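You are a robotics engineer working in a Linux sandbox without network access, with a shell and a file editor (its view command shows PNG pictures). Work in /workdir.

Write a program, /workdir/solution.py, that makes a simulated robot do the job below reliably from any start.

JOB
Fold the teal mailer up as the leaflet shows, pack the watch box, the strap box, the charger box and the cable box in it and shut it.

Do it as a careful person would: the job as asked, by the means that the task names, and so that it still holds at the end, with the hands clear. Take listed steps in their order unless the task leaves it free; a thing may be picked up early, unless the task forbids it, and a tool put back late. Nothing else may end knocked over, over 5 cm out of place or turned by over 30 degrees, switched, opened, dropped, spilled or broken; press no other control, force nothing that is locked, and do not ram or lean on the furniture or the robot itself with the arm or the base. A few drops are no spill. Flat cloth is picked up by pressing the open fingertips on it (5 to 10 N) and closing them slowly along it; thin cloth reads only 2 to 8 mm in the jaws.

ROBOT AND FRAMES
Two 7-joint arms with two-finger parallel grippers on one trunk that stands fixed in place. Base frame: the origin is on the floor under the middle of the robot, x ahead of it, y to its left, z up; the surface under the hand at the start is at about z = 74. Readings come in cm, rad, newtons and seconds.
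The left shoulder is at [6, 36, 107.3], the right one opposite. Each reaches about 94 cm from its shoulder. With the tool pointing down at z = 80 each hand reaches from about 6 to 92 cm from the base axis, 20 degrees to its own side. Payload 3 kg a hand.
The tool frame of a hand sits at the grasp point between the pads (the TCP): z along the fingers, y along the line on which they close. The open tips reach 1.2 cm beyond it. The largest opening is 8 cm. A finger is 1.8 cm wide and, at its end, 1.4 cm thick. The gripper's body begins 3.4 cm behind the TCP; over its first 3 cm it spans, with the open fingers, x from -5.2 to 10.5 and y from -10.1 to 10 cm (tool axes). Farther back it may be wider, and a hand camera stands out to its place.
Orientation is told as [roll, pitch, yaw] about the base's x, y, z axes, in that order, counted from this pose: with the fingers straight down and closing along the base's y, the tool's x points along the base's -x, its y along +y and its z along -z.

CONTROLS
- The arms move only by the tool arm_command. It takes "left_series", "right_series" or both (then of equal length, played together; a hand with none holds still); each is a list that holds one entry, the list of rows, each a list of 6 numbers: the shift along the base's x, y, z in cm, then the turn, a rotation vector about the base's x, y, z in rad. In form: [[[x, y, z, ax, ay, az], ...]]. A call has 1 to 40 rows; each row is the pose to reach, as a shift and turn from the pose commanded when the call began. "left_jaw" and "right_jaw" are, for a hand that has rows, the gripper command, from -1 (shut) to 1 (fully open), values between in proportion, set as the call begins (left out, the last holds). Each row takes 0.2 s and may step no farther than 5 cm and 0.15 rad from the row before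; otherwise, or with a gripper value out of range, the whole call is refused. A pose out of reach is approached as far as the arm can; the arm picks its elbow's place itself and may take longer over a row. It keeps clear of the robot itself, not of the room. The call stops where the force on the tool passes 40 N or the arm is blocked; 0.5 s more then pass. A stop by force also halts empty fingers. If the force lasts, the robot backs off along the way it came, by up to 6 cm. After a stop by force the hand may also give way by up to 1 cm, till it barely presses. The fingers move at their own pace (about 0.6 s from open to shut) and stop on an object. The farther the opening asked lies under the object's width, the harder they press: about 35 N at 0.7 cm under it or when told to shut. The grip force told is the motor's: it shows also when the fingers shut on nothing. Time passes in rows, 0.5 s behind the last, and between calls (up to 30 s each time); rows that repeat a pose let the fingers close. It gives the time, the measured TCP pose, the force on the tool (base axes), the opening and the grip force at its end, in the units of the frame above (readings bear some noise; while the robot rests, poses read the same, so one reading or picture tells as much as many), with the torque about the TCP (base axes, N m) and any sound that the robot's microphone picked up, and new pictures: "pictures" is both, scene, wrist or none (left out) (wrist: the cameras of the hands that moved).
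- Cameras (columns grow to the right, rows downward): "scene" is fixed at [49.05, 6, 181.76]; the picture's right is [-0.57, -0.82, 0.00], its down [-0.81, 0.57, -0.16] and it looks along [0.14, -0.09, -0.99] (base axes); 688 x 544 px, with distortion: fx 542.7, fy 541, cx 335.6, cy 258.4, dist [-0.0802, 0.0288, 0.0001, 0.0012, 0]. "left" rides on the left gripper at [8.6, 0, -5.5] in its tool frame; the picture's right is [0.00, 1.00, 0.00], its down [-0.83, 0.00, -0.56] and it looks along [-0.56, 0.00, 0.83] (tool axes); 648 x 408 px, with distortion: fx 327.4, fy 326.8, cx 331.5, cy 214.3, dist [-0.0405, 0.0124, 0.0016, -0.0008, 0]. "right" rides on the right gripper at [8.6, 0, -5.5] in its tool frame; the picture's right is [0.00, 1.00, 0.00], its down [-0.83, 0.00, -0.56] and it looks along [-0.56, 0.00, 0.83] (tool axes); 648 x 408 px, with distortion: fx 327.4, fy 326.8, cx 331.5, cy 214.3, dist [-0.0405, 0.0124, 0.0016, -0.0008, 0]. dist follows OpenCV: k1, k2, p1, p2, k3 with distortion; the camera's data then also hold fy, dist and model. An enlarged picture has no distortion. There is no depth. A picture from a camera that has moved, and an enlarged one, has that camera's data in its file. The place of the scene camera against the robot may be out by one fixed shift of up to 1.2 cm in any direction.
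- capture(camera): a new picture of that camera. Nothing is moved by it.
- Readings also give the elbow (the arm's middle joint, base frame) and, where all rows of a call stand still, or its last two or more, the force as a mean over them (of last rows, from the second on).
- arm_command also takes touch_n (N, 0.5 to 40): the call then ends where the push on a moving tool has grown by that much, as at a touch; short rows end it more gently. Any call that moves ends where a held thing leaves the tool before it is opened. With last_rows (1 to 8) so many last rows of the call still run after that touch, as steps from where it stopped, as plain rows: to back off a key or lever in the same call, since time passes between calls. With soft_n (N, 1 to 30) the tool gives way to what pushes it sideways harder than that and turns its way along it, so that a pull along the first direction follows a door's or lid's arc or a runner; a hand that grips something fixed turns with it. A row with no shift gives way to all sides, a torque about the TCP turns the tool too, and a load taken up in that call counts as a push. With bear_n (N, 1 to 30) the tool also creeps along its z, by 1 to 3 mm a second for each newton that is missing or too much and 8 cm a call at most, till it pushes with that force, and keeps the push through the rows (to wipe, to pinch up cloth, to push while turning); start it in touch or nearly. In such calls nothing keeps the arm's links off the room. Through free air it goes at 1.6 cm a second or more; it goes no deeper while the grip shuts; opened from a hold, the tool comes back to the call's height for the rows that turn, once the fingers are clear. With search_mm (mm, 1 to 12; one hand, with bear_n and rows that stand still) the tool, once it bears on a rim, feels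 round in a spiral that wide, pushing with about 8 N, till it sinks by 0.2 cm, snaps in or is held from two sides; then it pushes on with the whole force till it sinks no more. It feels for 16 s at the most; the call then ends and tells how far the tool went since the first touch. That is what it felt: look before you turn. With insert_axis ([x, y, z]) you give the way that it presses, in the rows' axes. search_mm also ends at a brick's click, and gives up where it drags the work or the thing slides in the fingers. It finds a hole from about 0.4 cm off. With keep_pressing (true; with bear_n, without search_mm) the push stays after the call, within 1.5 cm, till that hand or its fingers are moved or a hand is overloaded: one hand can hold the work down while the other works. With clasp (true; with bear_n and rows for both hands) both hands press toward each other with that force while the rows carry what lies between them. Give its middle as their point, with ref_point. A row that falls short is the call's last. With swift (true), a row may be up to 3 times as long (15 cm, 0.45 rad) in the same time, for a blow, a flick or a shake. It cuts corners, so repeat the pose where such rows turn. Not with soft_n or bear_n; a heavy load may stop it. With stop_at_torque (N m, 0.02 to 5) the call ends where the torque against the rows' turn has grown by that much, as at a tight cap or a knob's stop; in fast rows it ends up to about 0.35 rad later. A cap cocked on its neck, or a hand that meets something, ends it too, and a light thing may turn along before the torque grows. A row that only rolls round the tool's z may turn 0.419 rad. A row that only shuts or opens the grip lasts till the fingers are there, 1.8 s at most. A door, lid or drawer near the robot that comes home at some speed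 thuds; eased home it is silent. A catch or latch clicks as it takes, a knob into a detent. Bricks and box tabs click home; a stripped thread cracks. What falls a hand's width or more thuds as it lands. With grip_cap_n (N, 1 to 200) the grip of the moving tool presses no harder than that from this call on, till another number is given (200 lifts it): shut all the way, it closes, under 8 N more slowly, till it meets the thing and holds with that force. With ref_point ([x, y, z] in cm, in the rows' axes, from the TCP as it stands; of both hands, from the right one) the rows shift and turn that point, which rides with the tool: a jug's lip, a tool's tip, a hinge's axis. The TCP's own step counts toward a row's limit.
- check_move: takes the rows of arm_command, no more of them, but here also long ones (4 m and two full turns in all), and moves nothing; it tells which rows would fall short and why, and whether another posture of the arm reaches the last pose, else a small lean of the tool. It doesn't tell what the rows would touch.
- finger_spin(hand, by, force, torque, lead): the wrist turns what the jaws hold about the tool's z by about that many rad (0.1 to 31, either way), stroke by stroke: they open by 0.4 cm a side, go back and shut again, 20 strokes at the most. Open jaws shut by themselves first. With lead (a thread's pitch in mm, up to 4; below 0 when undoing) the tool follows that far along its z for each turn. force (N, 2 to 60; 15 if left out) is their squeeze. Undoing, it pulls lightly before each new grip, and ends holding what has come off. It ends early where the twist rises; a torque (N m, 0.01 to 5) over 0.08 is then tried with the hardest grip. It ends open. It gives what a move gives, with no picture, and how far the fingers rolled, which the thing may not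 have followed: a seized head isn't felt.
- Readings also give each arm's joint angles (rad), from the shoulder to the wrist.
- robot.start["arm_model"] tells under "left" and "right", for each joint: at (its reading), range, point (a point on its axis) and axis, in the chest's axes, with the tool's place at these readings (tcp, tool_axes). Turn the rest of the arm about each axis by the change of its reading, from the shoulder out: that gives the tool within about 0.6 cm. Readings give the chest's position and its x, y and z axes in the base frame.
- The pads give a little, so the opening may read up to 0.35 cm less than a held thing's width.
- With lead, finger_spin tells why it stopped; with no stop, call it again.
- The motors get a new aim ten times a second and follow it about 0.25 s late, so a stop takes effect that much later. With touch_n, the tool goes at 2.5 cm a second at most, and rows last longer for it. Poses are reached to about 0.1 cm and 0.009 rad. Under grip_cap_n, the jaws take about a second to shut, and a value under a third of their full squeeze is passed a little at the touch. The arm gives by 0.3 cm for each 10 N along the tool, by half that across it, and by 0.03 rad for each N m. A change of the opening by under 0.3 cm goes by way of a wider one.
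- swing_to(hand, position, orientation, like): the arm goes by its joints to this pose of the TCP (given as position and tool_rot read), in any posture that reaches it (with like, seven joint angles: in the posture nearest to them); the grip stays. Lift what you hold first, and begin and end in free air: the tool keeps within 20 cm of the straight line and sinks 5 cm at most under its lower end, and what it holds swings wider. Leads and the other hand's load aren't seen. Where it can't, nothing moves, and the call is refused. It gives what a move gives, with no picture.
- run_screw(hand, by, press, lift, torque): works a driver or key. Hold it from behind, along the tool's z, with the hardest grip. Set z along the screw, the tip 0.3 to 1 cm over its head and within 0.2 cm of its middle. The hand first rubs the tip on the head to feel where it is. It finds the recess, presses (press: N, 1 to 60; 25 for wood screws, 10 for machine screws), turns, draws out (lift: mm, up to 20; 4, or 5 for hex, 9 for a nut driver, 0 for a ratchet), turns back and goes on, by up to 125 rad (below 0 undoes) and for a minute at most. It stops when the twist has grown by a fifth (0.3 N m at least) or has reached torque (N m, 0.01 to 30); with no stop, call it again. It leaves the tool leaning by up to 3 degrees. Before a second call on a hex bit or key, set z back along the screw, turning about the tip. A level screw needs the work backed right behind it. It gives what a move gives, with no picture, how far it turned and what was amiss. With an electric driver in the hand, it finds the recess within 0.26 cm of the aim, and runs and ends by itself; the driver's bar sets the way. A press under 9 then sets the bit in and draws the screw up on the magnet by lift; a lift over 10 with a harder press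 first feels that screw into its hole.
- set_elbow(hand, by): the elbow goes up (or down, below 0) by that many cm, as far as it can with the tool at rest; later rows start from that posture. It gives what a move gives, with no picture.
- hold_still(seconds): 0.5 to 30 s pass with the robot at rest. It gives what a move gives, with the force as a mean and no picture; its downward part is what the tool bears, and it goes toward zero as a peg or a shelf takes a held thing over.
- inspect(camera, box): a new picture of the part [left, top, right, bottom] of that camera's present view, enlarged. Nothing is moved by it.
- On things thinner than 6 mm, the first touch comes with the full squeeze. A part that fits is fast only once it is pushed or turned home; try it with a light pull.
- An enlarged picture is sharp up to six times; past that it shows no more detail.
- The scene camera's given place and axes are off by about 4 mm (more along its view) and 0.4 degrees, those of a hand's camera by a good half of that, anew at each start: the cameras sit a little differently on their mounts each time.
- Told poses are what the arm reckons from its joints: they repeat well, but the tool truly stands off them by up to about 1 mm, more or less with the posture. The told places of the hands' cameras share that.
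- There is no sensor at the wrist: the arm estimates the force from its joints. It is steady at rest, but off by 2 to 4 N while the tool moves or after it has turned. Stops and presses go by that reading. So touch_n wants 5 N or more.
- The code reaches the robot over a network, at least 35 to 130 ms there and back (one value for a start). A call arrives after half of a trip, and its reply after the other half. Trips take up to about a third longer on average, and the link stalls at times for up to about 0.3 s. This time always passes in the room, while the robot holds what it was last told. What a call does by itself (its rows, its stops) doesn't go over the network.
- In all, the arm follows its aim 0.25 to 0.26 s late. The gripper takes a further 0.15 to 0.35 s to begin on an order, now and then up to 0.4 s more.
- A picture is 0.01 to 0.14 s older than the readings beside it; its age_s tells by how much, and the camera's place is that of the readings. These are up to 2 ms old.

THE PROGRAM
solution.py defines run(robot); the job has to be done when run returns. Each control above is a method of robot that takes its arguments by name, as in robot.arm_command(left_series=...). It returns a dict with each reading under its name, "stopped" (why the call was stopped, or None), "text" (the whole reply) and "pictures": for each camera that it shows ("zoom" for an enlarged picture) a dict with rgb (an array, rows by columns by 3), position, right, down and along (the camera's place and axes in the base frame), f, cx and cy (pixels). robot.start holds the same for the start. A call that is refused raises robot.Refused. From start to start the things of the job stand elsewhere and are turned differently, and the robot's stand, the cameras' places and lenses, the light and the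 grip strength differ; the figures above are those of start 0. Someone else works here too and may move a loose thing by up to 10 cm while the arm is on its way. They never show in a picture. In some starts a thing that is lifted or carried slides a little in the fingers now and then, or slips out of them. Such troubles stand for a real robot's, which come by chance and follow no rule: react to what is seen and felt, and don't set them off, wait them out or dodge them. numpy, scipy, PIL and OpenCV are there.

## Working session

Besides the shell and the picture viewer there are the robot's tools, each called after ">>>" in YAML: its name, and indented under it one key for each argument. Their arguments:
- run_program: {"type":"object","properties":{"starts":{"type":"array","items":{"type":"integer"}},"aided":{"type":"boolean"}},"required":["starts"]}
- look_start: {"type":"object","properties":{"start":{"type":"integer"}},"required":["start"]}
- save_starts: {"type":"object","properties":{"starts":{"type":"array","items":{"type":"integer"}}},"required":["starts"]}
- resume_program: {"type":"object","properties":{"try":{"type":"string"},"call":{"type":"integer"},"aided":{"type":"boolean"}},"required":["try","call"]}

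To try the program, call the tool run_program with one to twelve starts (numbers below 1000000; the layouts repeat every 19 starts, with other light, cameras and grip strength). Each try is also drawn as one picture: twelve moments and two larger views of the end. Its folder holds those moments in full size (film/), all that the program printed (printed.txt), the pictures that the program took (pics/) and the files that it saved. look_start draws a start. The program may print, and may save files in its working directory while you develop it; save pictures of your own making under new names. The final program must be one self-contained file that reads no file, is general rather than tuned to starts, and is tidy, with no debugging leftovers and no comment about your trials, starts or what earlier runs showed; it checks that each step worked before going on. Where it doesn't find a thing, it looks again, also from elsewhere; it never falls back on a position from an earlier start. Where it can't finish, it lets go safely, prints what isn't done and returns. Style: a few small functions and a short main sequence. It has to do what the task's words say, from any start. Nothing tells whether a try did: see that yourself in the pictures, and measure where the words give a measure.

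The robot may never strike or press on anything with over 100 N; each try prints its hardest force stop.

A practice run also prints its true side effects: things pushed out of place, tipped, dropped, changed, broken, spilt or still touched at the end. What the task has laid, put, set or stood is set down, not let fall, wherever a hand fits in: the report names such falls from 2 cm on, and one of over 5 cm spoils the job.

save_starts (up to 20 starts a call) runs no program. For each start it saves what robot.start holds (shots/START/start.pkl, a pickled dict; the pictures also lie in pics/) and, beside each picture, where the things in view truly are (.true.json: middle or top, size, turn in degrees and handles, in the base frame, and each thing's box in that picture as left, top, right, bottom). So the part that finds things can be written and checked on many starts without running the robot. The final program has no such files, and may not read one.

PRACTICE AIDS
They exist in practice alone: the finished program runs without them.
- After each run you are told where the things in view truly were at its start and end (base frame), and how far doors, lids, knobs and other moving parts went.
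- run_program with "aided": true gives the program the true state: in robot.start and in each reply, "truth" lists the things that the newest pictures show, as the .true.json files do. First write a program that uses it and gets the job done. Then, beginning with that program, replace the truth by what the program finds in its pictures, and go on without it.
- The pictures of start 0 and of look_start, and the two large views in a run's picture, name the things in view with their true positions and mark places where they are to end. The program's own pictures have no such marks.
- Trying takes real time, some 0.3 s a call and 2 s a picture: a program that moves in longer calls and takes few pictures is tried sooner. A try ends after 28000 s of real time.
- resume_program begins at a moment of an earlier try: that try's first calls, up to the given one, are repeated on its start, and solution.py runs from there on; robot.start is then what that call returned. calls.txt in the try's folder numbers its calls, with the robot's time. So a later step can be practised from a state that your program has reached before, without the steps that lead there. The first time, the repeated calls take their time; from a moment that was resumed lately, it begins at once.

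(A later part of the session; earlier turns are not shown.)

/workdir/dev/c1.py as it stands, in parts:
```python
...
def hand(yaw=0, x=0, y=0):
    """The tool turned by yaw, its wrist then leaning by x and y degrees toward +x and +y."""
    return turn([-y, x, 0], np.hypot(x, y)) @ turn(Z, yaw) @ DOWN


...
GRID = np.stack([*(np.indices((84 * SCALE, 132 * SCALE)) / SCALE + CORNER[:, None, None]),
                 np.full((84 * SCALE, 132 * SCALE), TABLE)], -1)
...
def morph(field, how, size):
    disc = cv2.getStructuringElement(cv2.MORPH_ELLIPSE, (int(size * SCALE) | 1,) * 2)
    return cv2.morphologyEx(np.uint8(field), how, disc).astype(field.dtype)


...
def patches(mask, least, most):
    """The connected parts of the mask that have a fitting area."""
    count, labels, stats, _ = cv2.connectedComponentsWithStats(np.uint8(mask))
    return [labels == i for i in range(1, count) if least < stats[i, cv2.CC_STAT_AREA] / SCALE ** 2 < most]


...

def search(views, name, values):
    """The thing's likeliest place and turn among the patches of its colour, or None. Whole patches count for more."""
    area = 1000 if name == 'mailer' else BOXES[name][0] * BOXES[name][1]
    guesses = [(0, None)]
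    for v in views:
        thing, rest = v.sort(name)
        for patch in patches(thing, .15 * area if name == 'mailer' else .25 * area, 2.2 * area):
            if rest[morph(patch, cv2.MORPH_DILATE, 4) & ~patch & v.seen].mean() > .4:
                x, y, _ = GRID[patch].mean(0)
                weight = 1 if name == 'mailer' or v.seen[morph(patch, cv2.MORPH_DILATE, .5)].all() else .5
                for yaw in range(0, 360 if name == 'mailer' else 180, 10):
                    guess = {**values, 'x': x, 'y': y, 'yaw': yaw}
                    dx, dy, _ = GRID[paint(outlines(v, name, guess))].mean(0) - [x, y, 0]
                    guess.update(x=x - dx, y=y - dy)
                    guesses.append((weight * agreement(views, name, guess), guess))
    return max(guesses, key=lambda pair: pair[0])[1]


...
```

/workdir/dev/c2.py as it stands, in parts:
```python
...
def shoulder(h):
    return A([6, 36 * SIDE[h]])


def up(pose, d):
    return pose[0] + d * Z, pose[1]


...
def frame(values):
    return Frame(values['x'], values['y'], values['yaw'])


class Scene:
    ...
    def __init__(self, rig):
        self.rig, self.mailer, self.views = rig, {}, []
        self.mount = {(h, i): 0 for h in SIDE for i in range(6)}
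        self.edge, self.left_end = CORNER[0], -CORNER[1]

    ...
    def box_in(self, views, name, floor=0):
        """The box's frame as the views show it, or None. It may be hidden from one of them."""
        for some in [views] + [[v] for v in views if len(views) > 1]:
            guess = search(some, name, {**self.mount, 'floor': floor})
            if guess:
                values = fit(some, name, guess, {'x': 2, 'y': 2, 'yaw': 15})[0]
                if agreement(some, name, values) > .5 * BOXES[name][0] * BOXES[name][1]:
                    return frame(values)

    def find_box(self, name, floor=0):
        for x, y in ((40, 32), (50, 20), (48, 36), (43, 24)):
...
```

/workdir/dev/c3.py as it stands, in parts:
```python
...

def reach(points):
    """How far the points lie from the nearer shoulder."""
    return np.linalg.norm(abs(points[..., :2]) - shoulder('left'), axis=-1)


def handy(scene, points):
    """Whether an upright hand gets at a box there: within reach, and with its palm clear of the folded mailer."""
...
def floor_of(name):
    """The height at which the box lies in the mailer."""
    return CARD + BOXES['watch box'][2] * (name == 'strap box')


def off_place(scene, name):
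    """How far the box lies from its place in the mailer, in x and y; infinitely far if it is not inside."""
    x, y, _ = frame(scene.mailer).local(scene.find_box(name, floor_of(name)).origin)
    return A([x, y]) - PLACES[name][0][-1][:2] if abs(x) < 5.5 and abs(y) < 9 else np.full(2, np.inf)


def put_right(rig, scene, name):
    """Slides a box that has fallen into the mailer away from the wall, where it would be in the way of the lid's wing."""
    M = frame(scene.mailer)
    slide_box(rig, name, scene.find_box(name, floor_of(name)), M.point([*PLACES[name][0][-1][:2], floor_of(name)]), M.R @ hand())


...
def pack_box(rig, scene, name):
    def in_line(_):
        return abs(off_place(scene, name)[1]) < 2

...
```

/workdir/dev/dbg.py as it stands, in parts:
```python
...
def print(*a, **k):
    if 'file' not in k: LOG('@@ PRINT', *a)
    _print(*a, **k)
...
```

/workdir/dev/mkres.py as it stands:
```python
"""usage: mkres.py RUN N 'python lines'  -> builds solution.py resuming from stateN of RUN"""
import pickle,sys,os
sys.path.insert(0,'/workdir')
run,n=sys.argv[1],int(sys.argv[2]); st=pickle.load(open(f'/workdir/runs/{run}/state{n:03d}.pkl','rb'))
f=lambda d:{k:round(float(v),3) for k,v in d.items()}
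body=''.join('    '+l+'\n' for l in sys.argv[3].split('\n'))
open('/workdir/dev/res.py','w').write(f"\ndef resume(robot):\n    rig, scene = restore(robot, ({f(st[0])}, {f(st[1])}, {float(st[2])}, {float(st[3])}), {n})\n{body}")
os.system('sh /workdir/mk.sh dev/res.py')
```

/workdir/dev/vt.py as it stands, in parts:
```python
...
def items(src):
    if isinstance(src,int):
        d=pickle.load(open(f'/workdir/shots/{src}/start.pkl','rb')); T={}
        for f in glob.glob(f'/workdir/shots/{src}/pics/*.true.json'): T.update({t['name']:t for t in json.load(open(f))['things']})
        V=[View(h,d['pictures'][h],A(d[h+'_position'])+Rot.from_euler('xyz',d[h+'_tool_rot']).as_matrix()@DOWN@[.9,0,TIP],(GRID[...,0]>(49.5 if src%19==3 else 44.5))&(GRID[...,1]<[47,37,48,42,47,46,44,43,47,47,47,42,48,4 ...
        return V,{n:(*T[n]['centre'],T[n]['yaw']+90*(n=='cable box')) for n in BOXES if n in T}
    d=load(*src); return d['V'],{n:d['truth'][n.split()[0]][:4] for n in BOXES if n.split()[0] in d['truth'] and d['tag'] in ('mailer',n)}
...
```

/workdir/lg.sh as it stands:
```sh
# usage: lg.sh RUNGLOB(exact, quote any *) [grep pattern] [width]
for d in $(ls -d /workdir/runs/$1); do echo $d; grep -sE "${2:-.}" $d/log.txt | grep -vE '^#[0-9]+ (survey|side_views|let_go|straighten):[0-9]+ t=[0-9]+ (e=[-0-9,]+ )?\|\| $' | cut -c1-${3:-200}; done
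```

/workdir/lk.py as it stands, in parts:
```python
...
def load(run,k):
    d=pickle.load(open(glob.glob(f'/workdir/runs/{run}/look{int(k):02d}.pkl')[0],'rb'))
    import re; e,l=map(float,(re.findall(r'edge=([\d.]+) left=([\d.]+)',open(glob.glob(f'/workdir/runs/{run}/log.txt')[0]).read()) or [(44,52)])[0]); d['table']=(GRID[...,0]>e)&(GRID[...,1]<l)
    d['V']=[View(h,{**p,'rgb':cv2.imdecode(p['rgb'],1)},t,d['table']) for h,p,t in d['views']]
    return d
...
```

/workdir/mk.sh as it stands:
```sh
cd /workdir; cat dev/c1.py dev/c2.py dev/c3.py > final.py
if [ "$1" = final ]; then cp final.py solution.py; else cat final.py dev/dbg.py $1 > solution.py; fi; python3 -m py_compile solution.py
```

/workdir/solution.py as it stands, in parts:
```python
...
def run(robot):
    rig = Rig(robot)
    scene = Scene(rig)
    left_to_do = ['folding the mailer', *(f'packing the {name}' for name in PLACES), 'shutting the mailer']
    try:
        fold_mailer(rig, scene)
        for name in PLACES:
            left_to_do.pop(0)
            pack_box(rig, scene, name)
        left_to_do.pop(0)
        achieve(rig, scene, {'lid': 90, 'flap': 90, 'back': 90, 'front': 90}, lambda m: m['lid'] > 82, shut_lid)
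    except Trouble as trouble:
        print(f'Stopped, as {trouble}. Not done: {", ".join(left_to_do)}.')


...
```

```bash
cd /workdir && grep -E 'DROP|slide_box|PRINT' runs/069_start216/log.txt | cut -c1-190 | head -100
```

```text
@@ DROP watch box 11.5
@@ PRINT pack: test drop
#295 slide_box:580 t=721 L p=[-0.97,10.99,9.15] F=[0,0,2] || 
#296 slide_box:582 t=722 L p=[-0.62,11.87,8.47] F=[1,0,0] STOP:stopped in row 4 (left hand): the force on the tool passed its limit at 40 N (the readings || teal=(58.7,-0.9,z0.1,2) watch=(56
#297 slide_box:583 t=723 L p=[-0.58,11.87,8.3] F=[0,0,3] || 
#298 slide_box:584 t=729 L p=[-5.32,24.08,2.91] F=[-3,-2,0] || watch=(55.8,13.6,z0.9,-88) RfE=90 
@@ PRINT pack: the watch box had to be slid to a better place first
#304 slide_box:580 t=745 L p=[-2.39,13.88,9.13] F=[-2,0,-1] || 
#305 slide_box:582 t=750 L p=[-2.32,13.91,3.28] F=[0,0,-1] STOP:stopped in row 17 (left hand): the force on the tool changed by as much as was asked; the  || Rin=90 
#306 slide_box:583 t=750 L p=[-2.33,13.91,3.26] F=[0,0,6] || 
#307 slide_box:584 t=755 L p=[-5.18,22.86,3.26] F=[2,-3,8] || watch=(52.6,22.4,z0.9,-89) 
@@ PRINT pack: the watch box had to be slid to a better place first
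@@ DROP watch box 7
@@ PRINT pack: test drop
#325 slide_box:580 t=795 L p=[0.33,7.95,9.3] F=[1,-2,9] || teal=(58.6,-1.2,z0.2,2,tilt1) watch=(56.3,3.7,z4.2,-88,tilt39) 
#326 slide_box:582 t=796 L p=[0.38,7.81,9.08] F=[1,0,1] STOP:stopped in row 3 (left hand): the force on the tool changed by as much as was asked; the c || watch=(56.4,3.4,z4.0,-88,tilt37) 
#327 slide_box:583 t=797 L p=[0.28,7.81,9.07] F=[1,-1,5] || 
#328 slide_box:584 t=802 L p=[1.11,0.13,3.42] F=[-2,3,8] || watch=(56.5,2.1,z1.2,-88) RbE=90 Rout=90 
#333 slide_box:580 t=814 L p=[-1.95,3.48,9.06] F=[0,-1,-2] || 
#334 slide_box:582 t=817 L p=[-1.93,3.43,3.42] F=[2,1,1] STOP:stopped in row 17 (left hand): the force on the tool changed by as much as was asked; the  || 
#335 slide_box:583 t=818 L p=[-1.94,3.43,3.42] F=[0,0,7] || 
#336 slide_box:584 t=819 L p=[-1.85,3.39,3.51] F=[0,0,0] w=0.57 STOP:stopped in row 1 (left hand): the force on the tool passed its limit at 40 N (the readings || 
@@ PRINT put_right: a move was stopped (stopped in row 1 (left hand): the force on the tool passed its limit at 40 N (the readings are from after the stop); the commanded pose is now the mea
#341 slide_box:580 t=831 L p=[-1.91,3.49,8.99] F=[-1,2,2] || 
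#342 slide_box:582 t=834 L p=[-1.96,3.52,3.42] F=[0,-1,0] STOP:stopped in row 17 (left hand): the force on the tool changed by as much as was asked; the  || 
#343 slide_box:583 t=835 L p=[-1.96,3.52,3.42] F=[-2,0,5] || 
#344 slide_box:584 t=836 L p=[-1.5,3.04,3.43] F=[0,-1,0] STOP:stopped in row 2 (left hand): the force on the tool passed its limit at 40 N (the readings || watch=(56.8,1.9,z1.2,-88) 
@@ PRINT put_right: a move was stopped (stopped in row 2 (left hand): the force on the tool passed its limit at 40 N (the readings are from after the stop); the commanded pose is now the mea
#349 slide_box:580 t=848 L p=[-1.94,3.4,8.97] F=[1,-1,-1] || 
#350 slide_box:582 t=852 L p=[-1.86,3.36,3.43] F=[0,1,1] STOP:stopped in row 17 (left hand): the force on the tool changed by as much as was asked; the  || 
#351 slide_box:583 t=853 L p=[-1.87,3.38,3.42] F=[-2,0,6] || 
#352 slide_box:584 t=854 L p=[-1.24,2.42,3.42] F=[-1,0,1] STOP:stopped in row 3 (left hand): the force on the tool passed its limit at 40 N (the readings || teal=(59.5,-1.9,z0.1,2) watch=(57
@@ PRINT put_right: a move was stopped (stopped in row 3 (left hand): the force on the tool passed its limit at 40 N (the readings are from after the stop); the commanded pose is now the mea
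@@ DROP strap box 14.7
@@ PRINT pack: test drop
#369 slide_box:580 t=893 L p=[-1.44,14.11,9.02] F=[-1,1,2] || 
#370 slide_box:582 t=898 L p=[-1.47,14.08,3.07] F=[-1,0,-1] STOP:stopped in row 17 (left hand): the force on the tool changed by as much as was asked; the  || 
#371 slide_box:583 t=898 L p=[-1.46,14.07,3.06] F=[-3,0,6] || 
#372 slide_box:584 t=902 L p=[-1.11,21.9,3.04] F=[-1,-2,7] || strap=(57.4,20.7,z0.8,-88) 
@@ PRINT pack: the strap box had to be slid to a better place first
@@ DROP strap box 7.5
@@ PRINT pack: test drop
#389 slide_box:580 t=941 L p=[-0.54,5.65,8.8] F=[3,0,1] || 
#390 slide_box:582 t=942 L p=[-0.51,5.55,8.07] F=[-1,0,2] STOP:stopped in row 4 (left hand): the force on the tool changed by as much as was asked; the c || 
#391 slide_box:583 t=943 L p=[-0.53,5.56,8.06] F=[-2,-1,8] || 
#392 slide_box:584 t=946 L p=[1.08,0.37,5.38] F=[0,1,-1] STOP:stopped in row 8 (left hand): the force on the tool changed by as much as was asked; the c || strap=(57.5,3.2,z5.1,-90,tilt28) 
@@ PRINT put_right: a move was stopped (stopped in row 8 (left hand): the force on the tool changed by as much as was asked; the commanded pose now lies on the row's line, as far along as th
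#397 slide_box:580 t=958 L p=[-0.99,4.03,8.76] F=[-1,-1,0] || 
#398 slide_box:582 t=960 L p=[-0.97,3.98,7.51] F=[0,-1,0] STOP:stopped in row 5 (left hand): the force on the tool changed by as much as was asked; the c || 
#399 slide_box:583 t=960 L p=[-0.96,3.97,7.5] F=[-2,0,6] || 
#400 slide_box:584 t=963 L p=[1.08,-0.12,5.01] F=[-3,3,8] || strap=(58.6,0.9,z2.9,-88,tilt1) 
#405 slide_box:580 t=974 L p=[-0.64,2.81,8.83] F=[2,1,1] || 
#406 slide_box:582 t=978 L p=[-0.66,2.87,5.02] F=[-2,-1,1] STOP:stopped in row 12 (left hand): the force on the tool changed by as much as was asked; the  || 
#407 slide_box:583 t=978 L p=[-0.65,2.87,5.01] F=[-3,-1,6] || 
#408 slide_box:584 t=980 L p=[0.44,1.05,4.99] F=[-4,5,10] || teal=(60.1,-2.7,z0.1,2) watch=(58.1,0.3,z1.2,-87) strap=(60.3,-1.6,z2.9,-88) 
@@ PRINT make_room: a move was stopped (stopped in row 8 (right hand): the force on the tool changed by as much as was asked; the commanded pose now lies on the row's line, as far along as t
@@ PRINT make_room: a move was stopped (stopped in row 8 (right hand): the force on the tool changed by as much as was asked; the commanded pose now lies on the row's line, as far along as t
@@ PRINT make_room: a move was stopped (stopped in row 8 (right hand): the force on the tool changed by as much as was asked; the commanded pose now lies on the row's line, as far along as t
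@@ PRINT make_room: a move was stopped (stopped in row 8 (right hand): the force on the tool passed its limit at 40 N (the readings are from after the stop); the commanded pose is now the me
@@ DROP charger box -10
@@ PRINT pack: test drop
#449 slide_box:580 t=1074 R p=[-2.31,-13.99,9.21] F=[-1,3,-3] || 
#450 slide_box:582 t=1078 R p=[-2.26,-14.05,3.19] F=[0,0,2] STOP:stopped in row 17 (right hand): the force on the tool changed by as much as was asked; the || 
#451 slide_box:583 t=1079 R p=[-2.25,-14.05,3.17] F=[-3,0,8] || 
#452 slide_box:584 t=1084 R p=[-6.82,-22.98,3.19] F=[2,5,5] || charger=(54.8,-26.1,z0.9,-175,tilt180) 
@@ PRINT pack: the charger box had to be slid to a better place first
@@ DROP charger box -7.5
@@ PRINT pack: test drop
#478 slide_box:580 t=1133 R p=[29.32,-50.04,9.52] F=[1,5,-3] || 
#479 slide_box:582 t=1137 R p=[29.29,-49.98,2.99] F=[0,1,-2] || 
#480 slide_box:583 t=1138 R p=[29.31,-49.97,2.73] F=[0,0,-1] || 
#481 slide_box:584 t=1146 R p=[17.1,-36.65,3.25] F=[1,2,0] || 
@@ PRINT pack: the charger box had to be slid to a better place first
@@ PRINT pack: the charger box is out of reach
@@ PRINT pack: the charger box is out of reach
@@ PRINT pack: the charger box is out of reach
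@@ PRINT pack: the charger box is out of reach
@@ PRINT FAILED pack charger box did not work
@@ DROP cable box -12
@@ PRINT pack: test drop
#565 slide_box:580 t=1268 R p=[-2.31,-11.22,8.97] F=[-1,5,-4] || 
#566 slide_box:582 t=1272 R p=[-2.2,-11.24,2.99] F=[0,-2,1] STOP:stopped in row 17 (right hand): the force on the tool changed by as much as was asked; the || 
#567 slide_box:583 t=1273 R p=[-2.2,-11.23,2.99] F=[1,-1,7] || 
#568 slide_box:584 t=1278 R p=[-2.5,-22.91,2.98] F=[0,3,6] || cable=(59.1,-26.2,z0.8,-178) 
@@ PRINT pack: the cable box had to be slid to a better place first
@@ DROP cable box -6.6
@@ PRINT pack: test drop
#585 slide_box:580 t=1314 R p=[1.14,-9.66,8.94] F=[0,5,-1] || 
#586 slide_box:582 t=1316 R p=[1.11,-9.63,7.28] F=[0,-2,0] STOP:stopped in row 6 (right hand): the force on the tool changed by as much as was asked; the  || 
#587 slide_box:583 t=1317 R p=[1.11,-9.62,7.26] F=[-2,-2,6] || 
#588 slide_box:584 t=1323 R p=[1.13,-23.48,2.68] F=[1,1,-1] || teal=(60.1,-2.0,z0.1,6) watch=(58.8,-3.6,z1.2,-84) strap=(62.8,-3.7,z2.3,-103,tilt24) charger=(58.4,-9.8,z2.6,-174,tilt90) cabl
@@ PRINT pack: the cable box had to be slid to a better place first
#594 slide_box:580 t=1338 R p=[-1.06,-0.26,8.81] F=[0,-4,0] || 
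#595 slide_box:582 t=1342 R p=[-1.04,-0.32,4.9] F=[1,0,1] STOP:stopped in row 12 (right hand): the force on the tool changed by as much as was asked; the || 
#596 slide_box:583 t=1342 R p=[-1.03,-0.31,4.89] F=[-1,0,7] || 
#597 slide_box:584 t=1344 R p=[-1.11,-0.86,4.95] F=[0,1,2] STOP:stopped in row 3 (right hand): the force on the tool changed by as much as was asked; the  || cable=(57.6,-2.2,z2.9,8,tilt180)
@@ PRINT put_right: a move was stopped (stopped in row 3 (right hand): the force on the tool changed by as much as was asked; the commanded pose now lies on the row's line, as far along as t
#602 slide_box:580 t=1355 R p=[-1.1,1.09,8.83] F=[1,0,-1] || 
#603 slide_box:582 t=1358 R p=[-1.14,1.1,4.92] F=[-2,0,1] STOP:stopped in row 12 (right hand): the force on the tool changed by as much as was asked; the || 
#604 slide_box:583 t=1359 R p=[-1.13,1.1,4.91] F=[-4,-1,6] || 
```

```bash
cd /workdir && python3 - <<'EOF'
import re
def sub(f,a,b):
    s=open(f).read(); assert s.count(a)==1,(f,a,s.count(a)); open(f,'w').write(s.replace(a,b))
# (a) where-mask
sub('dev/c1.py','def search(views, name, values):','def search(views, name, values, where=True):')
sub('dev/c1.py','for patch in patches(thing, .15','for patch in patches(thing & where, .15')
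sub('dev/c3.py','''def reach(points):
    """How far the points lie from the nearer shoulder."""
    return np.linalg.norm(abs(points[..., :2]) - shoulder('left'), axis=-1)


''','')
sub('dev/c2.py','''def up(pose, d):''','''def reach(points):
    """How far the points lie from the nearer shoulder."""
    return np.linalg.norm(abs(points[..., :2]) - shoulder('left'), axis=-1)


def up(pose, d):''')
sub('dev/c2.py','self.rig, self.mailer, self.views = rig, {}, []','self.rig, self.mailer, self.views, self.last_seen = rig, {}, [], {}')
sub('dev/c2.py','''        """The box's frame as the views show it, or None. It may be hidden from one of them."""
''','''        """The box's frame as the views show it, or None. It may be hidden from one of them.

        At the back of the table, where other things lie, only a patch near its last place is taken for it.
        """
        where = (reach(GRID) < 85) | (np.linalg.norm(GRID - self.last_seen.get(name, 0), axis=-1) < 16)
''')
sub('dev/c2.py',"guess = search(some, name, {**self.mount, 'floor': floor})","guess = search(some, name, {**self.mount, 'floor': floor}, where)")
sub('dev/c2.py','''                    return frame(values)

    def find_box''','''                    self.last_seen[name] = frame(values).origin
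                    return frame(values)

    def find_box''')
# (b), (c)
sub('dev/c3.py','floor_of(name)]), M.R @ hand())','floor_of(name)]), M.R @ hand(0, -7))')
sub('dev/c3.py','return abs(off_place(scene, name)[1]) < 2','return np.linalg.norm(off_place(scene, name)) < 2')
EOF
python3 - <<'EOF'
import json,glob,numpy as np
B=['watch box','strap box','charger box','cable box']
mx={}
oth={}
for f in sorted(glob.glob('/workdir/shots/*/*scene*.true.json')+glob.glob('/workdir/shots/*/pics/*scene*.true.json')):
    t=json.load(open(f)); t=t if isinstance(t,list) else t.get('things',t)
    for x in t:
        c=x.get('centre') or x.get('middle') or x.get('top')
        if c is None: continue
        r=np.hypot(c[0]-6,abs(c[1])-36)
        if x['name'] in B: mx.setdefault(x['name'],[]).append(r)
        elif 'mailer' not in x['name']: oth.setdefault(x['name'],[]).append((r,c[0],c[1]))
for k,v in mx.items(): print(k,len(v),np.round(sorted(v)[-4:],1))
for k,v in oth.items(): v=np.array(v); print(k,len(v),v.min(0).round(1),v.max(0).round(1))
EOF
```

```text
watch box 59 [65.3 73.2 73.2 73.2]
strap box 59 [73.6 74.  74.  74. ]
charger box 59 [74.4 79.3 79.3 79.4]
cable box 59 [78.1 78.2 78.2 78.2]
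yellow lead 8 [ 71.7  77.7 -53.2] [ 73.7  77.7 -38.2]
black lead 2 [ 73.7  77.7 -58.2] [ 75.1  77.7 -53.2]
yellow plug 2 [ 83.4  89.3 -45.5] [ 83.9  89.4 -40.9]
```

```bash
cd /workdir && python3 - <<'EOF'
def sub(f,a,b):
    s=open(f).read(); assert s.count(a)==1,(f,a,s.count(a)); open(f,'w').write(s.replace(a,b))
sub('dev/c1.py','def search(views, name, values, where=True):','def search(views, name, values, plausible=lambda place: True):')
sub('dev/c1.py','for patch in patches(thing & where, .15','for patch in patches(thing, .15')
sub('dev/c1.py','''            if rest[morph(patch, cv2.MORPH_DILATE, 4) & ~patch & v.seen].mean() > .4:
                x, y, _ = GRID[patch].mean(0)
''','''            x, y, _ = middle = GRID[patch].mean(0)
            if plausible(middle) and rest[morph(patch, cv2.MORPH_DILATE, 4) & ~patch & v.seen].mean() > .4:
''')
sub('dev/c2.py','''        """The box's frame as the views show it, or None. It may be hidden from one of them.

        At the back of the table, where other things lie, only a patch near its last place is taken for it.
        """
        where = (reach(GRID) < 85) | (np.linalg.norm(GRID - self.last_seen.get(name, 0), axis=-1) < 16)
''','''        """The box's frame as the views show it, or None. It may be hidden from one of them."""
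        def plausible(place):  # other things lie at the back of the table
            return reach(place) < 83.5 or np.linalg.norm(place - self.last_seen.get(name, 0)) < 13

''')
sub('dev/c2.py',"'floor': floor}, where)","'floor': floor}, plausible)")
EOF
sh mk.sh && cat dev/vt.py | head -50; sh lg.sh 068_start313 2>/dev/null | head -3; ls runs/068_start313 | head -20; cat runs/068_start313/printed.txt
```

```text
"""regression of box colours: coverage of the true top face and single-view detection"""
import sys,json,os; sys.path.insert(0,'/workdir')
from lk import *
from multiprocessing import Pool
def items(src):
    if isinstance(src,int):
        d=pickle.load(open(f'/workdir/shots/{src}/start.pkl','rb')); T={}
        for f in glob.glob(f'/workdir/shots/{src}/pics/*.true.json'): T.update({t['name']:t for t in json.load(open(f))['things']})
        V=[View(h,d['pictures'][h],A(d[h+'_position'])+Rot.from_euler('xyz',d[h+'_tool_rot']).as_matrix()@DOWN@[.9,0,TIP],(GRID[...,0]>(49.5 if src%19==3 else 44.5))&(GRID[...,1]<[47,37,48,42,47,46,44,43,47,47,47,42,48,42,48,52,43,52,47][src%19])) for h in SIDE]
        return V,{n:(*T[n]['centre'],T[n]['yaw']+90*(n=='cable box')) for n in BOXES if n in T}
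    d=load(*src); return d['V'],{n:d['truth'][n.split()[0]][:4] for n in BOXES if n.split()[0] in d['truth'] and d['tag'] in ('mailer',n)}
def test(src):
    V,T=items(src); S=Scene(None); S.edge,S.left_end=43,52; out=[]
    for v in V:
        for n,(x,y,z,yaw) in T.items():
            val=dict(x=x,y=y,yaw=yaw,floor=z-TABLE-BOXES[n][2]/2); top=outlines(v,n,val)[0]
            b=S.box_in([v],n)
            if b and np.hypot(*(b.values[:2]-[x,y]))>4: print('FALSE',src,v.h,n,b.values.round(1),round(agreement([v],n,dict(zip(('x','y','yaw'),b.values),floor=0))/BOXES[n][0]/BOXES[n][1],2))
            if val['floor']>.5 or sample(np.float32(morph(v.seen,cv2.MORPH_ERODE,2)),top).min()<1 or np.hypot(*(v.eye[:2]-[x,y]))>1.1*(v.eye[2]-TABLE): continue
            if val['floor']>.15: continue
            cov=v.sort(n)[0][paint([top])].mean()
            e=(np.hypot(*(b.values[:2]-[x,y])),abs(wrap(b.yaw-yaw,90 if n=='charger box' else 180))) if b else (99,99)
            m=morph(paint([top]),cv2.MORPH_ERODE,.8)
            out.append((src,v.h,n,round(cov,2),round(e[0],2),round(e[1],1),*(round(float(np.median(c[m])),2) for c in (v.red,v.blue,v.light))))
    return out
if __name__=='__main__':
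    srcs=sorted(int(s) for s in os.listdir('/workdir/shots'))+[(r.split('/')[-2],1) for r in sorted(glob.glob('/workdir/runs/0[5-9]*/look01.pkl')) if os.path.exists(r) and 'start teal' in open(r[:-10]+'log.txt').readline()]+[(f.split('/')[-2],int(f[-6:-4])) for f in sorted(glob.glob('/workdir/runs/0[5-9]*/look*.pkl')) if f.split('/')[-2]>'057' and (lambda d: d['truth'] and (d['tag']!='mailer' or not d['folds'] and 'flap' in d['mailer']))(pickle.load(open(f,'rb')))]
    with Pool(2) as p: R=sum(p.map(test,srcs),[])
    for n in BOXES:
        r=[x for x in R if x[2]==n]; a=A([x[3:] for x in r])
        print(n,len(r),'pct 0/5/50/95/100'); print(np.percentile(a,[0,5,50,95,100],axis=0).T.round(2).tolist())
        for x in r:
            if x[3]<.6 or x[4]>1.3 or x[5]>7: print('   ',*x)
/workdir/runs/068_start313
calls.txt
film
film.png
pics
printed.txt
solution.py
pack: the watch box was not gripped
pack: the charger box was not gripped
pack: a place was out of reach
pack: a place was out of reach
pack: a place was out of reach
Stopped, as pack charger box did not work. Not done: packing the charger box, packing the cable box, shutting the mailer.
```

```bash
cd /workdir && sed -n '318,375p' runs/068_start313/calls.txt | cut -c1-120; python3 - <<'EOF'
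import pickle
st=pickle.load(open('/workdir/runs/065_start216/state280.pkl','rb'))
print({k:round(float(v),1) for k,v in st[0].items() if isinstance(k,str)})
EOF
```

```text
318 807.7 s arm_command
319 810.5 s arm_command
320 811.3 s arm_command
321 813.3 s arm_command
322 815.1 s arm_command
323 817.3 s arm_command
324 822.2 s arm_command
325 822.3 s capture
326 822.4 s capture
327 827.9 s arm_command
328 828.0 s capture
329 829.9 s arm_command
330 831.5 s arm_command
331 833.8 s arm_command
332 835.2 s arm_command
333 841.8 s arm_command
334 844.4 s arm_command
335 845.2 s arm_command
336 847.2 s arm_command
337 849.0 s arm_command
338 851.2 s arm_command
339 856.1 s arm_command
340 856.2 s capture
341 856.3 s capture
342 861.4 s arm_command
343 868.8 s arm_command
344 871.2 s arm_command
345 874.9 s arm_command
346 876.4 s swing_to
347 876.5 s capture
348 876.6 s capture
349 882.4 s arm_command
350 882.5 s capture
351 884.6 s arm_command
352 886.2 s arm_command
353 889.0 s arm_command
354 891.9 s arm_command
355 896.1 s arm_command
356 896.2 s capture
357 896.4 s capture
358 902.6 s arm_command
359 904.9 s arm_command
360 909.1 s arm_command
361 909.2 s capture
362 909.4 s capture
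363 915.6 s arm_command
364 916.9 s arm_command
365 917.9 s arm_command
366 919.1 s arm_command
367 920.1 s arm_command
368 921.2 s arm_command
369 921.3 s capture
370 921.4 s capture
371 924.0 s arm_command
372 926.4 s arm_command
373 930.6 s arm_command
374 930.7 s capture
375 930.9 s capture
{'x': 58.8, 'y': 0.1, 'yaw': -0.5, 'tilt': 1.2, 'back': 83.5, 'front': 92.9, 'lid': -50.5, 'right front ear': 90.0, 'right back ear': 90.0, 'left front ear': 90.0, 'left back ear': 90.0, 'left wall': 91.0, 'left rim': 83.8, 'left lining': 94.9, 'right wall': 91.8, 'right rim': 83.9, 'right lining': 95.0, 'right wing': 101.0, 'left wing': 99.0, 'flap': 62.3}
```

```bash
cd /workdir && python3 dev/mkres.py 065_start216 280 "scene.mount = dict.fromkeys(scene.mount, 0)
scene.find_table()
scene.last_seen['charger box'] = A([81, -31, TABLE])
scene.find_mailer()
for name in list(PLACES)[2:]: pack_box(rig, scene, name)" && tail -9 solution.py | cut -c1-150
```

```text
    return rig, scene

def resume(robot):
    rig, scene = restore(robot, ({('left', 0): 0.078, ('left', 1): 0.057, ('left', 2): -0.114, ('left', 3): 0.056, ('left', 4): -0.034, ('left', 5): 0
    scene.mount = dict.fromkeys(scene.mount, 0)
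    scene.find_table()
    scene.last_seen['charger box'] = A([81, -31, TABLE])
    scene.find_mailer()
    for name in list(PLACES)[2:]: pack_box(rig, scene, name)
```

>>> resume_program:
  try: "068_start313"
  call: 355
  aided: true

```text
start 313: the program ran to its end; ended at 996 s after 43 calls; force stops 0; side effects: none; picture: runs/070_start313/film.png
truly, at the start (base frame, cm): teal mailer middle [74.4, 6.3, 74.1], turned 91.0 degrees; watch box middle [56.8, 37.7, 74.9], turned -68.0 degrees; teal mailer inside top [74.0, 6.3, 74.3], turned 91.0 degrees; strap box middle [75.1, 35.1, 74.8], turned -146.0 degrees; charger box middle [83.8, -20.7, 74.9], turned -105.0 degrees; cable box middle [74.6, -24.4, 74.8], turned -108.0 degrees; teal mailer right lid wing middle [57.2, 16.4, 74.1], turned to 0.0 degrees (shut 90.0, open 0.0); teal mailer right back ear middle [65.8, 17.7, 74.1], turned to 0.0 degrees (shut 90.0, open 0.0); teal mailer right inner wall middle [74.2, 25.0, 74.1], turned to 0.0 degrees (shut 90.0, open 0.0); teal mailer right wall top middle [74.2, 21.8, 74.1], turned to 0.0 degrees (shut 90.0, open 0.0); teal mailer right outer wall middle [74.2, 18.5, 74.1], turned to -0.0 degrees (shut 90.0, open 0.0); teal mailer left lid wing middle [57.5, -4.3, 74.1], turned to 0.0 degrees (shut 90.0, open 0.0); teal mailer left back ear middle [66.2, -5.3, 74.1], turned to 0.0 degrees (shut 90.0, open 0.0); teal mailer left inner wall middle [74.7, -12.4, 74.1], turned to 0.0 degrees (shut 90.0, open 0.0); teal mailer left wall top middle [74.6, -9.2, 74.1], turned to 0.0 degrees (shut 90.0, open 0.0); teal mailer lid middle [57.5, 6.0, 74.1], turned to -0.0 degrees (shut 90.0, open 0.0)
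truly, at the end (base frame, cm): teal mailer middle [58.0, -0.2, 74.1], turned -90.0 degrees; watch box middle [60.9, -0.3, 75.2], turned -90.0 degrees; teal mailer inside top [58.4, -0.2, 74.3], turned -90.0 degrees; strap box middle [60.9, 0.0, 76.9], turned 90.0 degrees; charger box middle [55.6, 2.6, 75.2], turned -89.0 degrees; cable box middle [55.5, -3.1, 75.1], turned -91.0 degrees
truly, parts that move: teal mailer right lid wing turns from 90 (shut) to 0 (open) degrees: 0 at the start, 0 to 165.7 on the way, 94.2 at the end; teal mailer right back ear turns from 90 (shut) to 0 (open) degrees: 0 at the start, -23.3 to 125.6 on the way, 89.5 at the end; teal mailer right inner wall turns from 90 (shut) to 0 (open) degrees: 0 at the start, 0 to 109.4 on the way, 90.6 at the end; teal mailer right wall top turns from 90 (shut) to 0 (open) degrees: 0 at the start, -0.1 to 92.5 on the way, 88.7 at the end; teal mailer right outer wall turns from 90 (shut) to 0 (open) degrees: -0 at the start, -0.1 to 90.5 on the way, 89.5 at the end; teal mailer left lid wing turns from 90 (shut) to 0 (open) degrees: 0 at the start, 0 to 166.9 on the way, 97.1 at the end; teal mailer left back ear turns from 90 (shut) to 0 (open) degrees: 0 at the start, -23.3 to 125.7 on the way, 89.5 at the end; teal mailer left inner wall turns from 90 (shut) to 0 (open) degrees: 0 at the start, 0 to 110.7 on the way, 91.9 at the end
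pack: the charger box had to be slid to a better place first
```

```bash
cd /workdir && sh lg.sh 070_start313 '' 200 2>/dev/null | head -50
```

```text
/workdir/runs/070_start313
start teal=(58.0,-0.2,z0.1,0) watch=(60.9,-0.3,z1.2,-90) strap=(60.9,0.0,z2.9,90) charger=(89.2,-35.1,z0.9,-90) cable=(74.6,-24.4,z0.8,-18) 
@@ table edge=43.7 left=46.8
@@ look1 #284 (57.7,-0.3,-0.7) err=(-0.27,-0.08,-0.7)  miss=0.20 1.4s
@@ box charger box (88.7,-35.0,0.9) err=(-0.51,0.06,0.9)
@@ box watch box NONE
@@ box strap box (61.7,-0.5,88.7) err=(0.77,-0.45,-1.3)
@@ box cable box (74.0,-24.4,167.3) err=(-0.55,-0.01,5.3)
#285 slide_box:584 t=906 R p=[31.12,-33.76,9.58] F=[2,1,3] || RlidW=94 tuck=59 
#286 slide_box:586 t=911 R p=[31.16,-33.76,3.55] F=[0,1,0] STOP:stopped in row 17 (right hand): the force on the tool changed by as much as was asked; the || RbE=90 
#287 slide_box:587 t=912 R p=[31.1,-33.79,3.51] F=[-1,1,5] || 
#288 slide_box:588 t=916 R p=[21.47,-33.01,3.55] F=[2,-2,6] || charger=(79.6,-34.4,z0.9,-90) Rout=90 
@@ PRINT pack: the charger box had to be slid to a better place first
#289 let_go:421 t=919 || Rtop=89 
@@ look2 #293 (57.7,-0.3,-0.8) err=(-0.25,-0.08,-0.8)  miss=0.19 1.4s
@@ box charger box (79.1,-34.2,-0.5) err=(-0.35,0.09,-0.5)
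@@ box charger box (79.4,-34.3,-1.6) err=(-0.12,-0.01,-1.6)
#294 look_closely:604 t=935 R p=[21.37,-34.16,13.12] F=[-1,-1,-2] w=6.78 || 
@@ box3 charger box (79.6,-34.4,87.4) err=(0.11,-0.06,-2.6)
#296 pick:622 t=937 R p=[21.57,-34.22,4.67] F=[-4,-1,-3] w=6.78 || 
#297 pick:623 t=939 R p=[21.56,-34.19,2.21] F=[1,0,-1] w=6.78 || 
#298 pick:624 t=941 R p=[21.56,-34.2,2.21] F=[1,-1,0] w=4.54 || 
#299 pick:626 t=943 R p=[21.59,-34.19,5.16] F=[1,-1,-2] w=4.54 || charger=(79.5,-34.4,z3.9,-91) 
#300 carry:635 t=948 R p=[-2.83,2.91,9.52] F=[2,0,0] w=4.54 || charger=(55.1,2.7,z8.2,-89) Ltop=87 f=90 LfE=90 Lin=92 Lout=90 LbE=90 b=86 Rin=91 LlidW=97 
#301 pack:675 t=952 R p=[-2.36,2.81,3.1] F=[0,-1,-2] w=4.54 || charger=(55.6,2.6,z1.8,-89) RfE=90 
#302 set_down:645 t=953 R p=[-2.35,2.81,3.12] F=[-1,-1,-2] w=4.54 || 
#303 set_down:648 t=955 R p=[-2.35,2.81,3.12] F=[0,-1,-1] w=5.04 || charger=(55.6,2.6,z1.2,-89) 
#304 set_down:649 t=956 R p=[-2.33,2.8,10.12] F=[-1,-1,-2] w=5.04 || lid=-55 
@@ look4 #308 (57.8,-0.3,-0.9) err=(-0.21,-0.08,-0.9)  miss=0.18 1.5s
@@ box charger box (56.2,2.4,83.3) err=(0.56,-0.17,-7.7)
@@ box charger box (56.2,2.4,83.3) err=(0.56,-0.17,-7.7)
@@ box cable box (74.0,-24.4,-12.7) err=(-0.56,0.02,5.3)
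#309 look_closely:604 t=970 R p=[16.05,-24.12,12.91] F=[-2,0,-2] w=6.8 || 
@@ box5 cable box (74.8,-24.4,162.2) err=(0.22,-0.00,0.2)
#311 pick:622 t=972 R p=[16.79,-24.13,4.41] F=[-2,-2,-1] w=6.8 || 
#312 pick:623 t=974 R p=[16.82,-24.16,1.97] F=[1,0,0] w=6.8 || 
#313 pick:624 t=976 R p=[16.78,-24.16,1.9] F=[2,1,-2] w=4.51 || 
#314 pick:626 t=977 R p=[16.79,-24.19,4.91] F=[1,0,-1] w=4.51 || cable=(74.7,-24.3,z3.8,-18) 
#315 carry:635 t=982 R p=[-2.38,-2.89,9.47] F=[0,0,0] w=4.51 || cable=(55.5,-3.1,z8.4,-1,tilt1) 
#316 pack:675 t=985 R p=[-2.37,-2.94,3.38] F=[0,0,0] w=4.51 || cable=(55.5,-3.1,z2.3,-1,tilt1) 
#317 set_down:645 t=986 R p=[-2.37,-2.94,3.4] F=[0,0,0] w=4.51 || 
#318 set_down:648 t=988 R p=[-2.37,-2.94,3.4] F=[0,-1,0] w=5.12 || cable=(55.5,-3.1,z1.1,-1) 
#319 set_down:649 t=989 R p=[-2.29,-2.93,10.44] F=[0,-1,-1] w=5.12 || 
@@ look6 #323 (57.7,-0.3,-0.8) err=(-0.26,-0.08,-0.8)  miss=0.18 1.4s
@@ box cable box (56.1,-3.2,171.8) err=(0.58,-0.06,-7.2)
@@ box cable box (56.1,-3.2,171.8) err=(0.58,-0.06,-7.2)
@@ END real 111s {'teal': [58.0, -0.2, 74.1, 0.0, 0.0], 'watch': [60.9, -0.3, 75.2, -90.0, 0.0], 'strap': [60.9, 0.0, 76.9, 90.0, 0.0], 'charger': [55.6, 2.6, 75.2, -89.0, 0.0], 'cable': [55.5, -3.1, 
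```

View /workdir/runs/070_start313/film.png

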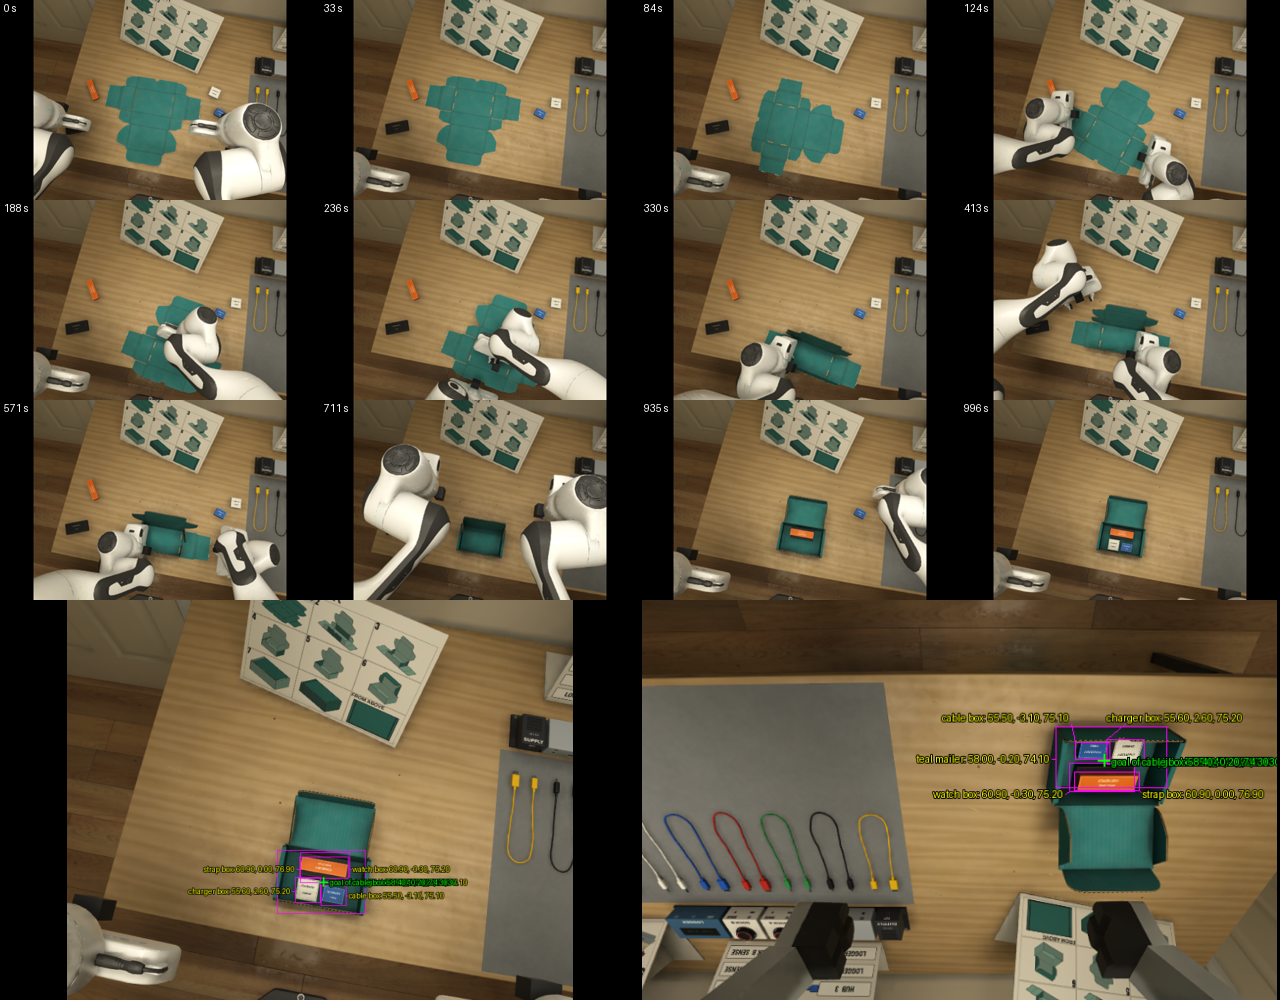

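```bash
cd /workdir && python3 dev/mkres.py 065_start216 280 "scene.mount = dict.fromkeys(scene.mount, 0)
scene.find_table()
scene.last_seen['charger box'] = A([81, -31, TABLE])
DROPS = {'charger box': [5.9], 'cable box': [-5.9]}
$(sed 's/for name in PLACES:/for name in list(PLACES)[2:]:/' dev/drops.txt)" && tail -18 solution.py | cut -c1-150
```

```text
    rig, scene = restore(robot, ({('left', 0): 0.078, ('left', 1): 0.057, ('left', 2): -0.114, ('left', 3): 0.056, ('left', 4): -0.034, ('left', 5): 0
    scene.mount = dict.fromkeys(scene.mount, 0)
    scene.find_table()
    scene.last_seen['charger box'] = A([81, -31, TABLE])
    DROPS = {'charger box': [5.9], 'cable box': [-5.9]}
    _carry = carry
    def _c(rig, h, name, path):
        if DROPS.get(name) and len(path) > 9:
            y = DROPS[name].pop(0); LOG('@@ DROP', name, y)
            rig.move(h, path[:-2] + [(frame(scene.mailer).point([-2.5, y, 10]), path[-2][1])], step=2.5)
            rig.move(h, rig.aim[h], hold=6, jaw=8); raise Trouble('test drop')
        _carry(rig, h, name, path)
    globals()['carry'] = _c
    scene.find_mailer()
    for name in list(PLACES)[2:]:
        try: pack_box(rig, scene, name)
        except Trouble as t: print('FAILED', t)
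    achieve(rig, scene, {'lid': 90, 'flap': 90, 'back': 90, 'front': 90}, lambda m: m['lid'] > 82, shut_lid, tries=1)
```

>>> resume_program:
  try: "068_start313"
  call: 355
  aided: true

```text
start 313: the program ran to its end; ended at 1183 s after 124 calls; force stops 1, the hardest at 40 N; side effects: po cable was dropped, not set down; cable box was let fall 7 cm into its place; picture: runs/071_start313/film.png
truly, at the start (base frame, cm): teal mailer middle [74.4, 6.3, 74.1], turned 91.0 degrees; watch box middle [56.8, 37.7, 74.9], turned -68.0 degrees; teal mailer inside top [74.0, 6.3, 74.3], turned 91.0 degrees; strap box middle [75.1, 35.1, 74.8], turned -146.0 degrees; charger box middle [83.8, -20.7, 74.9], turned -105.0 degrees; cable box middle [74.6, -24.4, 74.8], turned -108.0 degrees; teal mailer right lid wing middle [57.2, 16.4, 74.1], turned to 0.0 degrees (shut 90.0, open 0.0); teal mailer right back ear middle [65.8, 17.7, 74.1], turned to 0.0 degrees (shut 90.0, open 0.0); teal mailer right inner wall middle [74.2, 25.0, 74.1], turned to 0.0 degrees (shut 90.0, open 0.0); teal mailer right wall top middle [74.2, 21.8, 74.1], turned to 0.0 degrees (shut 90.0, open 0.0); teal mailer right outer wall middle [74.2, 18.5, 74.1], turned to -0.0 degrees (shut 90.0, open 0.0); teal mailer left lid wing middle [57.5, -4.3, 74.1], turned to 0.0 degrees (shut 90.0, open 0.0); teal mailer left back ear middle [66.2, -5.3, 74.1], turned to 0.0 degrees (shut 90.0, open 0.0); teal mailer left inner wall middle [74.7, -12.4, 74.1], turned to 0.0 degrees (shut 90.0, open 0.0); teal mailer left wall top middle [74.6, -9.2, 74.1], turned to 0.0 degrees (shut 90.0, open 0.0); teal mailer lid middle [57.5, 6.0, 74.1], turned to -0.0 degrees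 (shut 90.0, open 0.0)
truly, at the end (base frame, cm): teal mailer left wall top middle [59.9, 13.4, 80.0], turned to 89.7 degrees (shut 90.0, open 0.0)
truly, parts that move: teal mailer right lid wing turns from 90 (shut) to 0 (open) degrees: 0 at the start, 0 to 94.2 on the way, 94.1 at the end; teal mailer right back ear turns from 90 (shut) to 0 (open) degrees: 0 at the start, 0 to 89.5 on the way, 89.5 at the end; teal mailer right inner wall turns from 90 (shut) to 0 (open) degrees: 0 at the start, 0 to 90.7 on the way, 90.7 at the end; teal mailer right wall top turns from 90 (shut) to 0 (open) degrees: 0 at the start, 0 to 88.7 on the way, 88.6 at the end; teal mailer right outer wall turns from 90 (shut) to 0 (open) degrees: -0 at the start, -0 to 89.5 on the way, 89.5 at the end; teal mailer left lid wing turns from 90 (shut) to 0 (open) degrees: 0 at the start, 0 to 97.7 on the way, 97.1 at the end; teal mailer left back ear turns from 90 (shut) to 0 (open) degrees: 0 at the start, 0 to 90 on the way, 89.5 at the end; teal mailer left inner wall turns from 90 (shut) to 0 (open) degrees: 0 at the start, 0 to 91.9 on the way, 89.6 at the end
pack: the charger box had to be slid to a better place first
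pack: test drop
pack: the charger box had to be slid to a better place first
pack: test drop
put_right: a move was stopped (stopped in row 3 (right hand): the force on the tool changed by as much as was asked; the commanded pose now lies on the row's line, as far along as the tool got)
put_right: a move was stopped (stopped in row 2 (right hand): the force on the tool passed its limit at 40 N (the readings are from after the stop); the commanded pose is now the measured one)
put_right: a move was stopped (stopped in row 4 (right hand): the force on the tool changed by as much as was asked; the commanded pose now lies on the row's line, as far along as the tool got)
```

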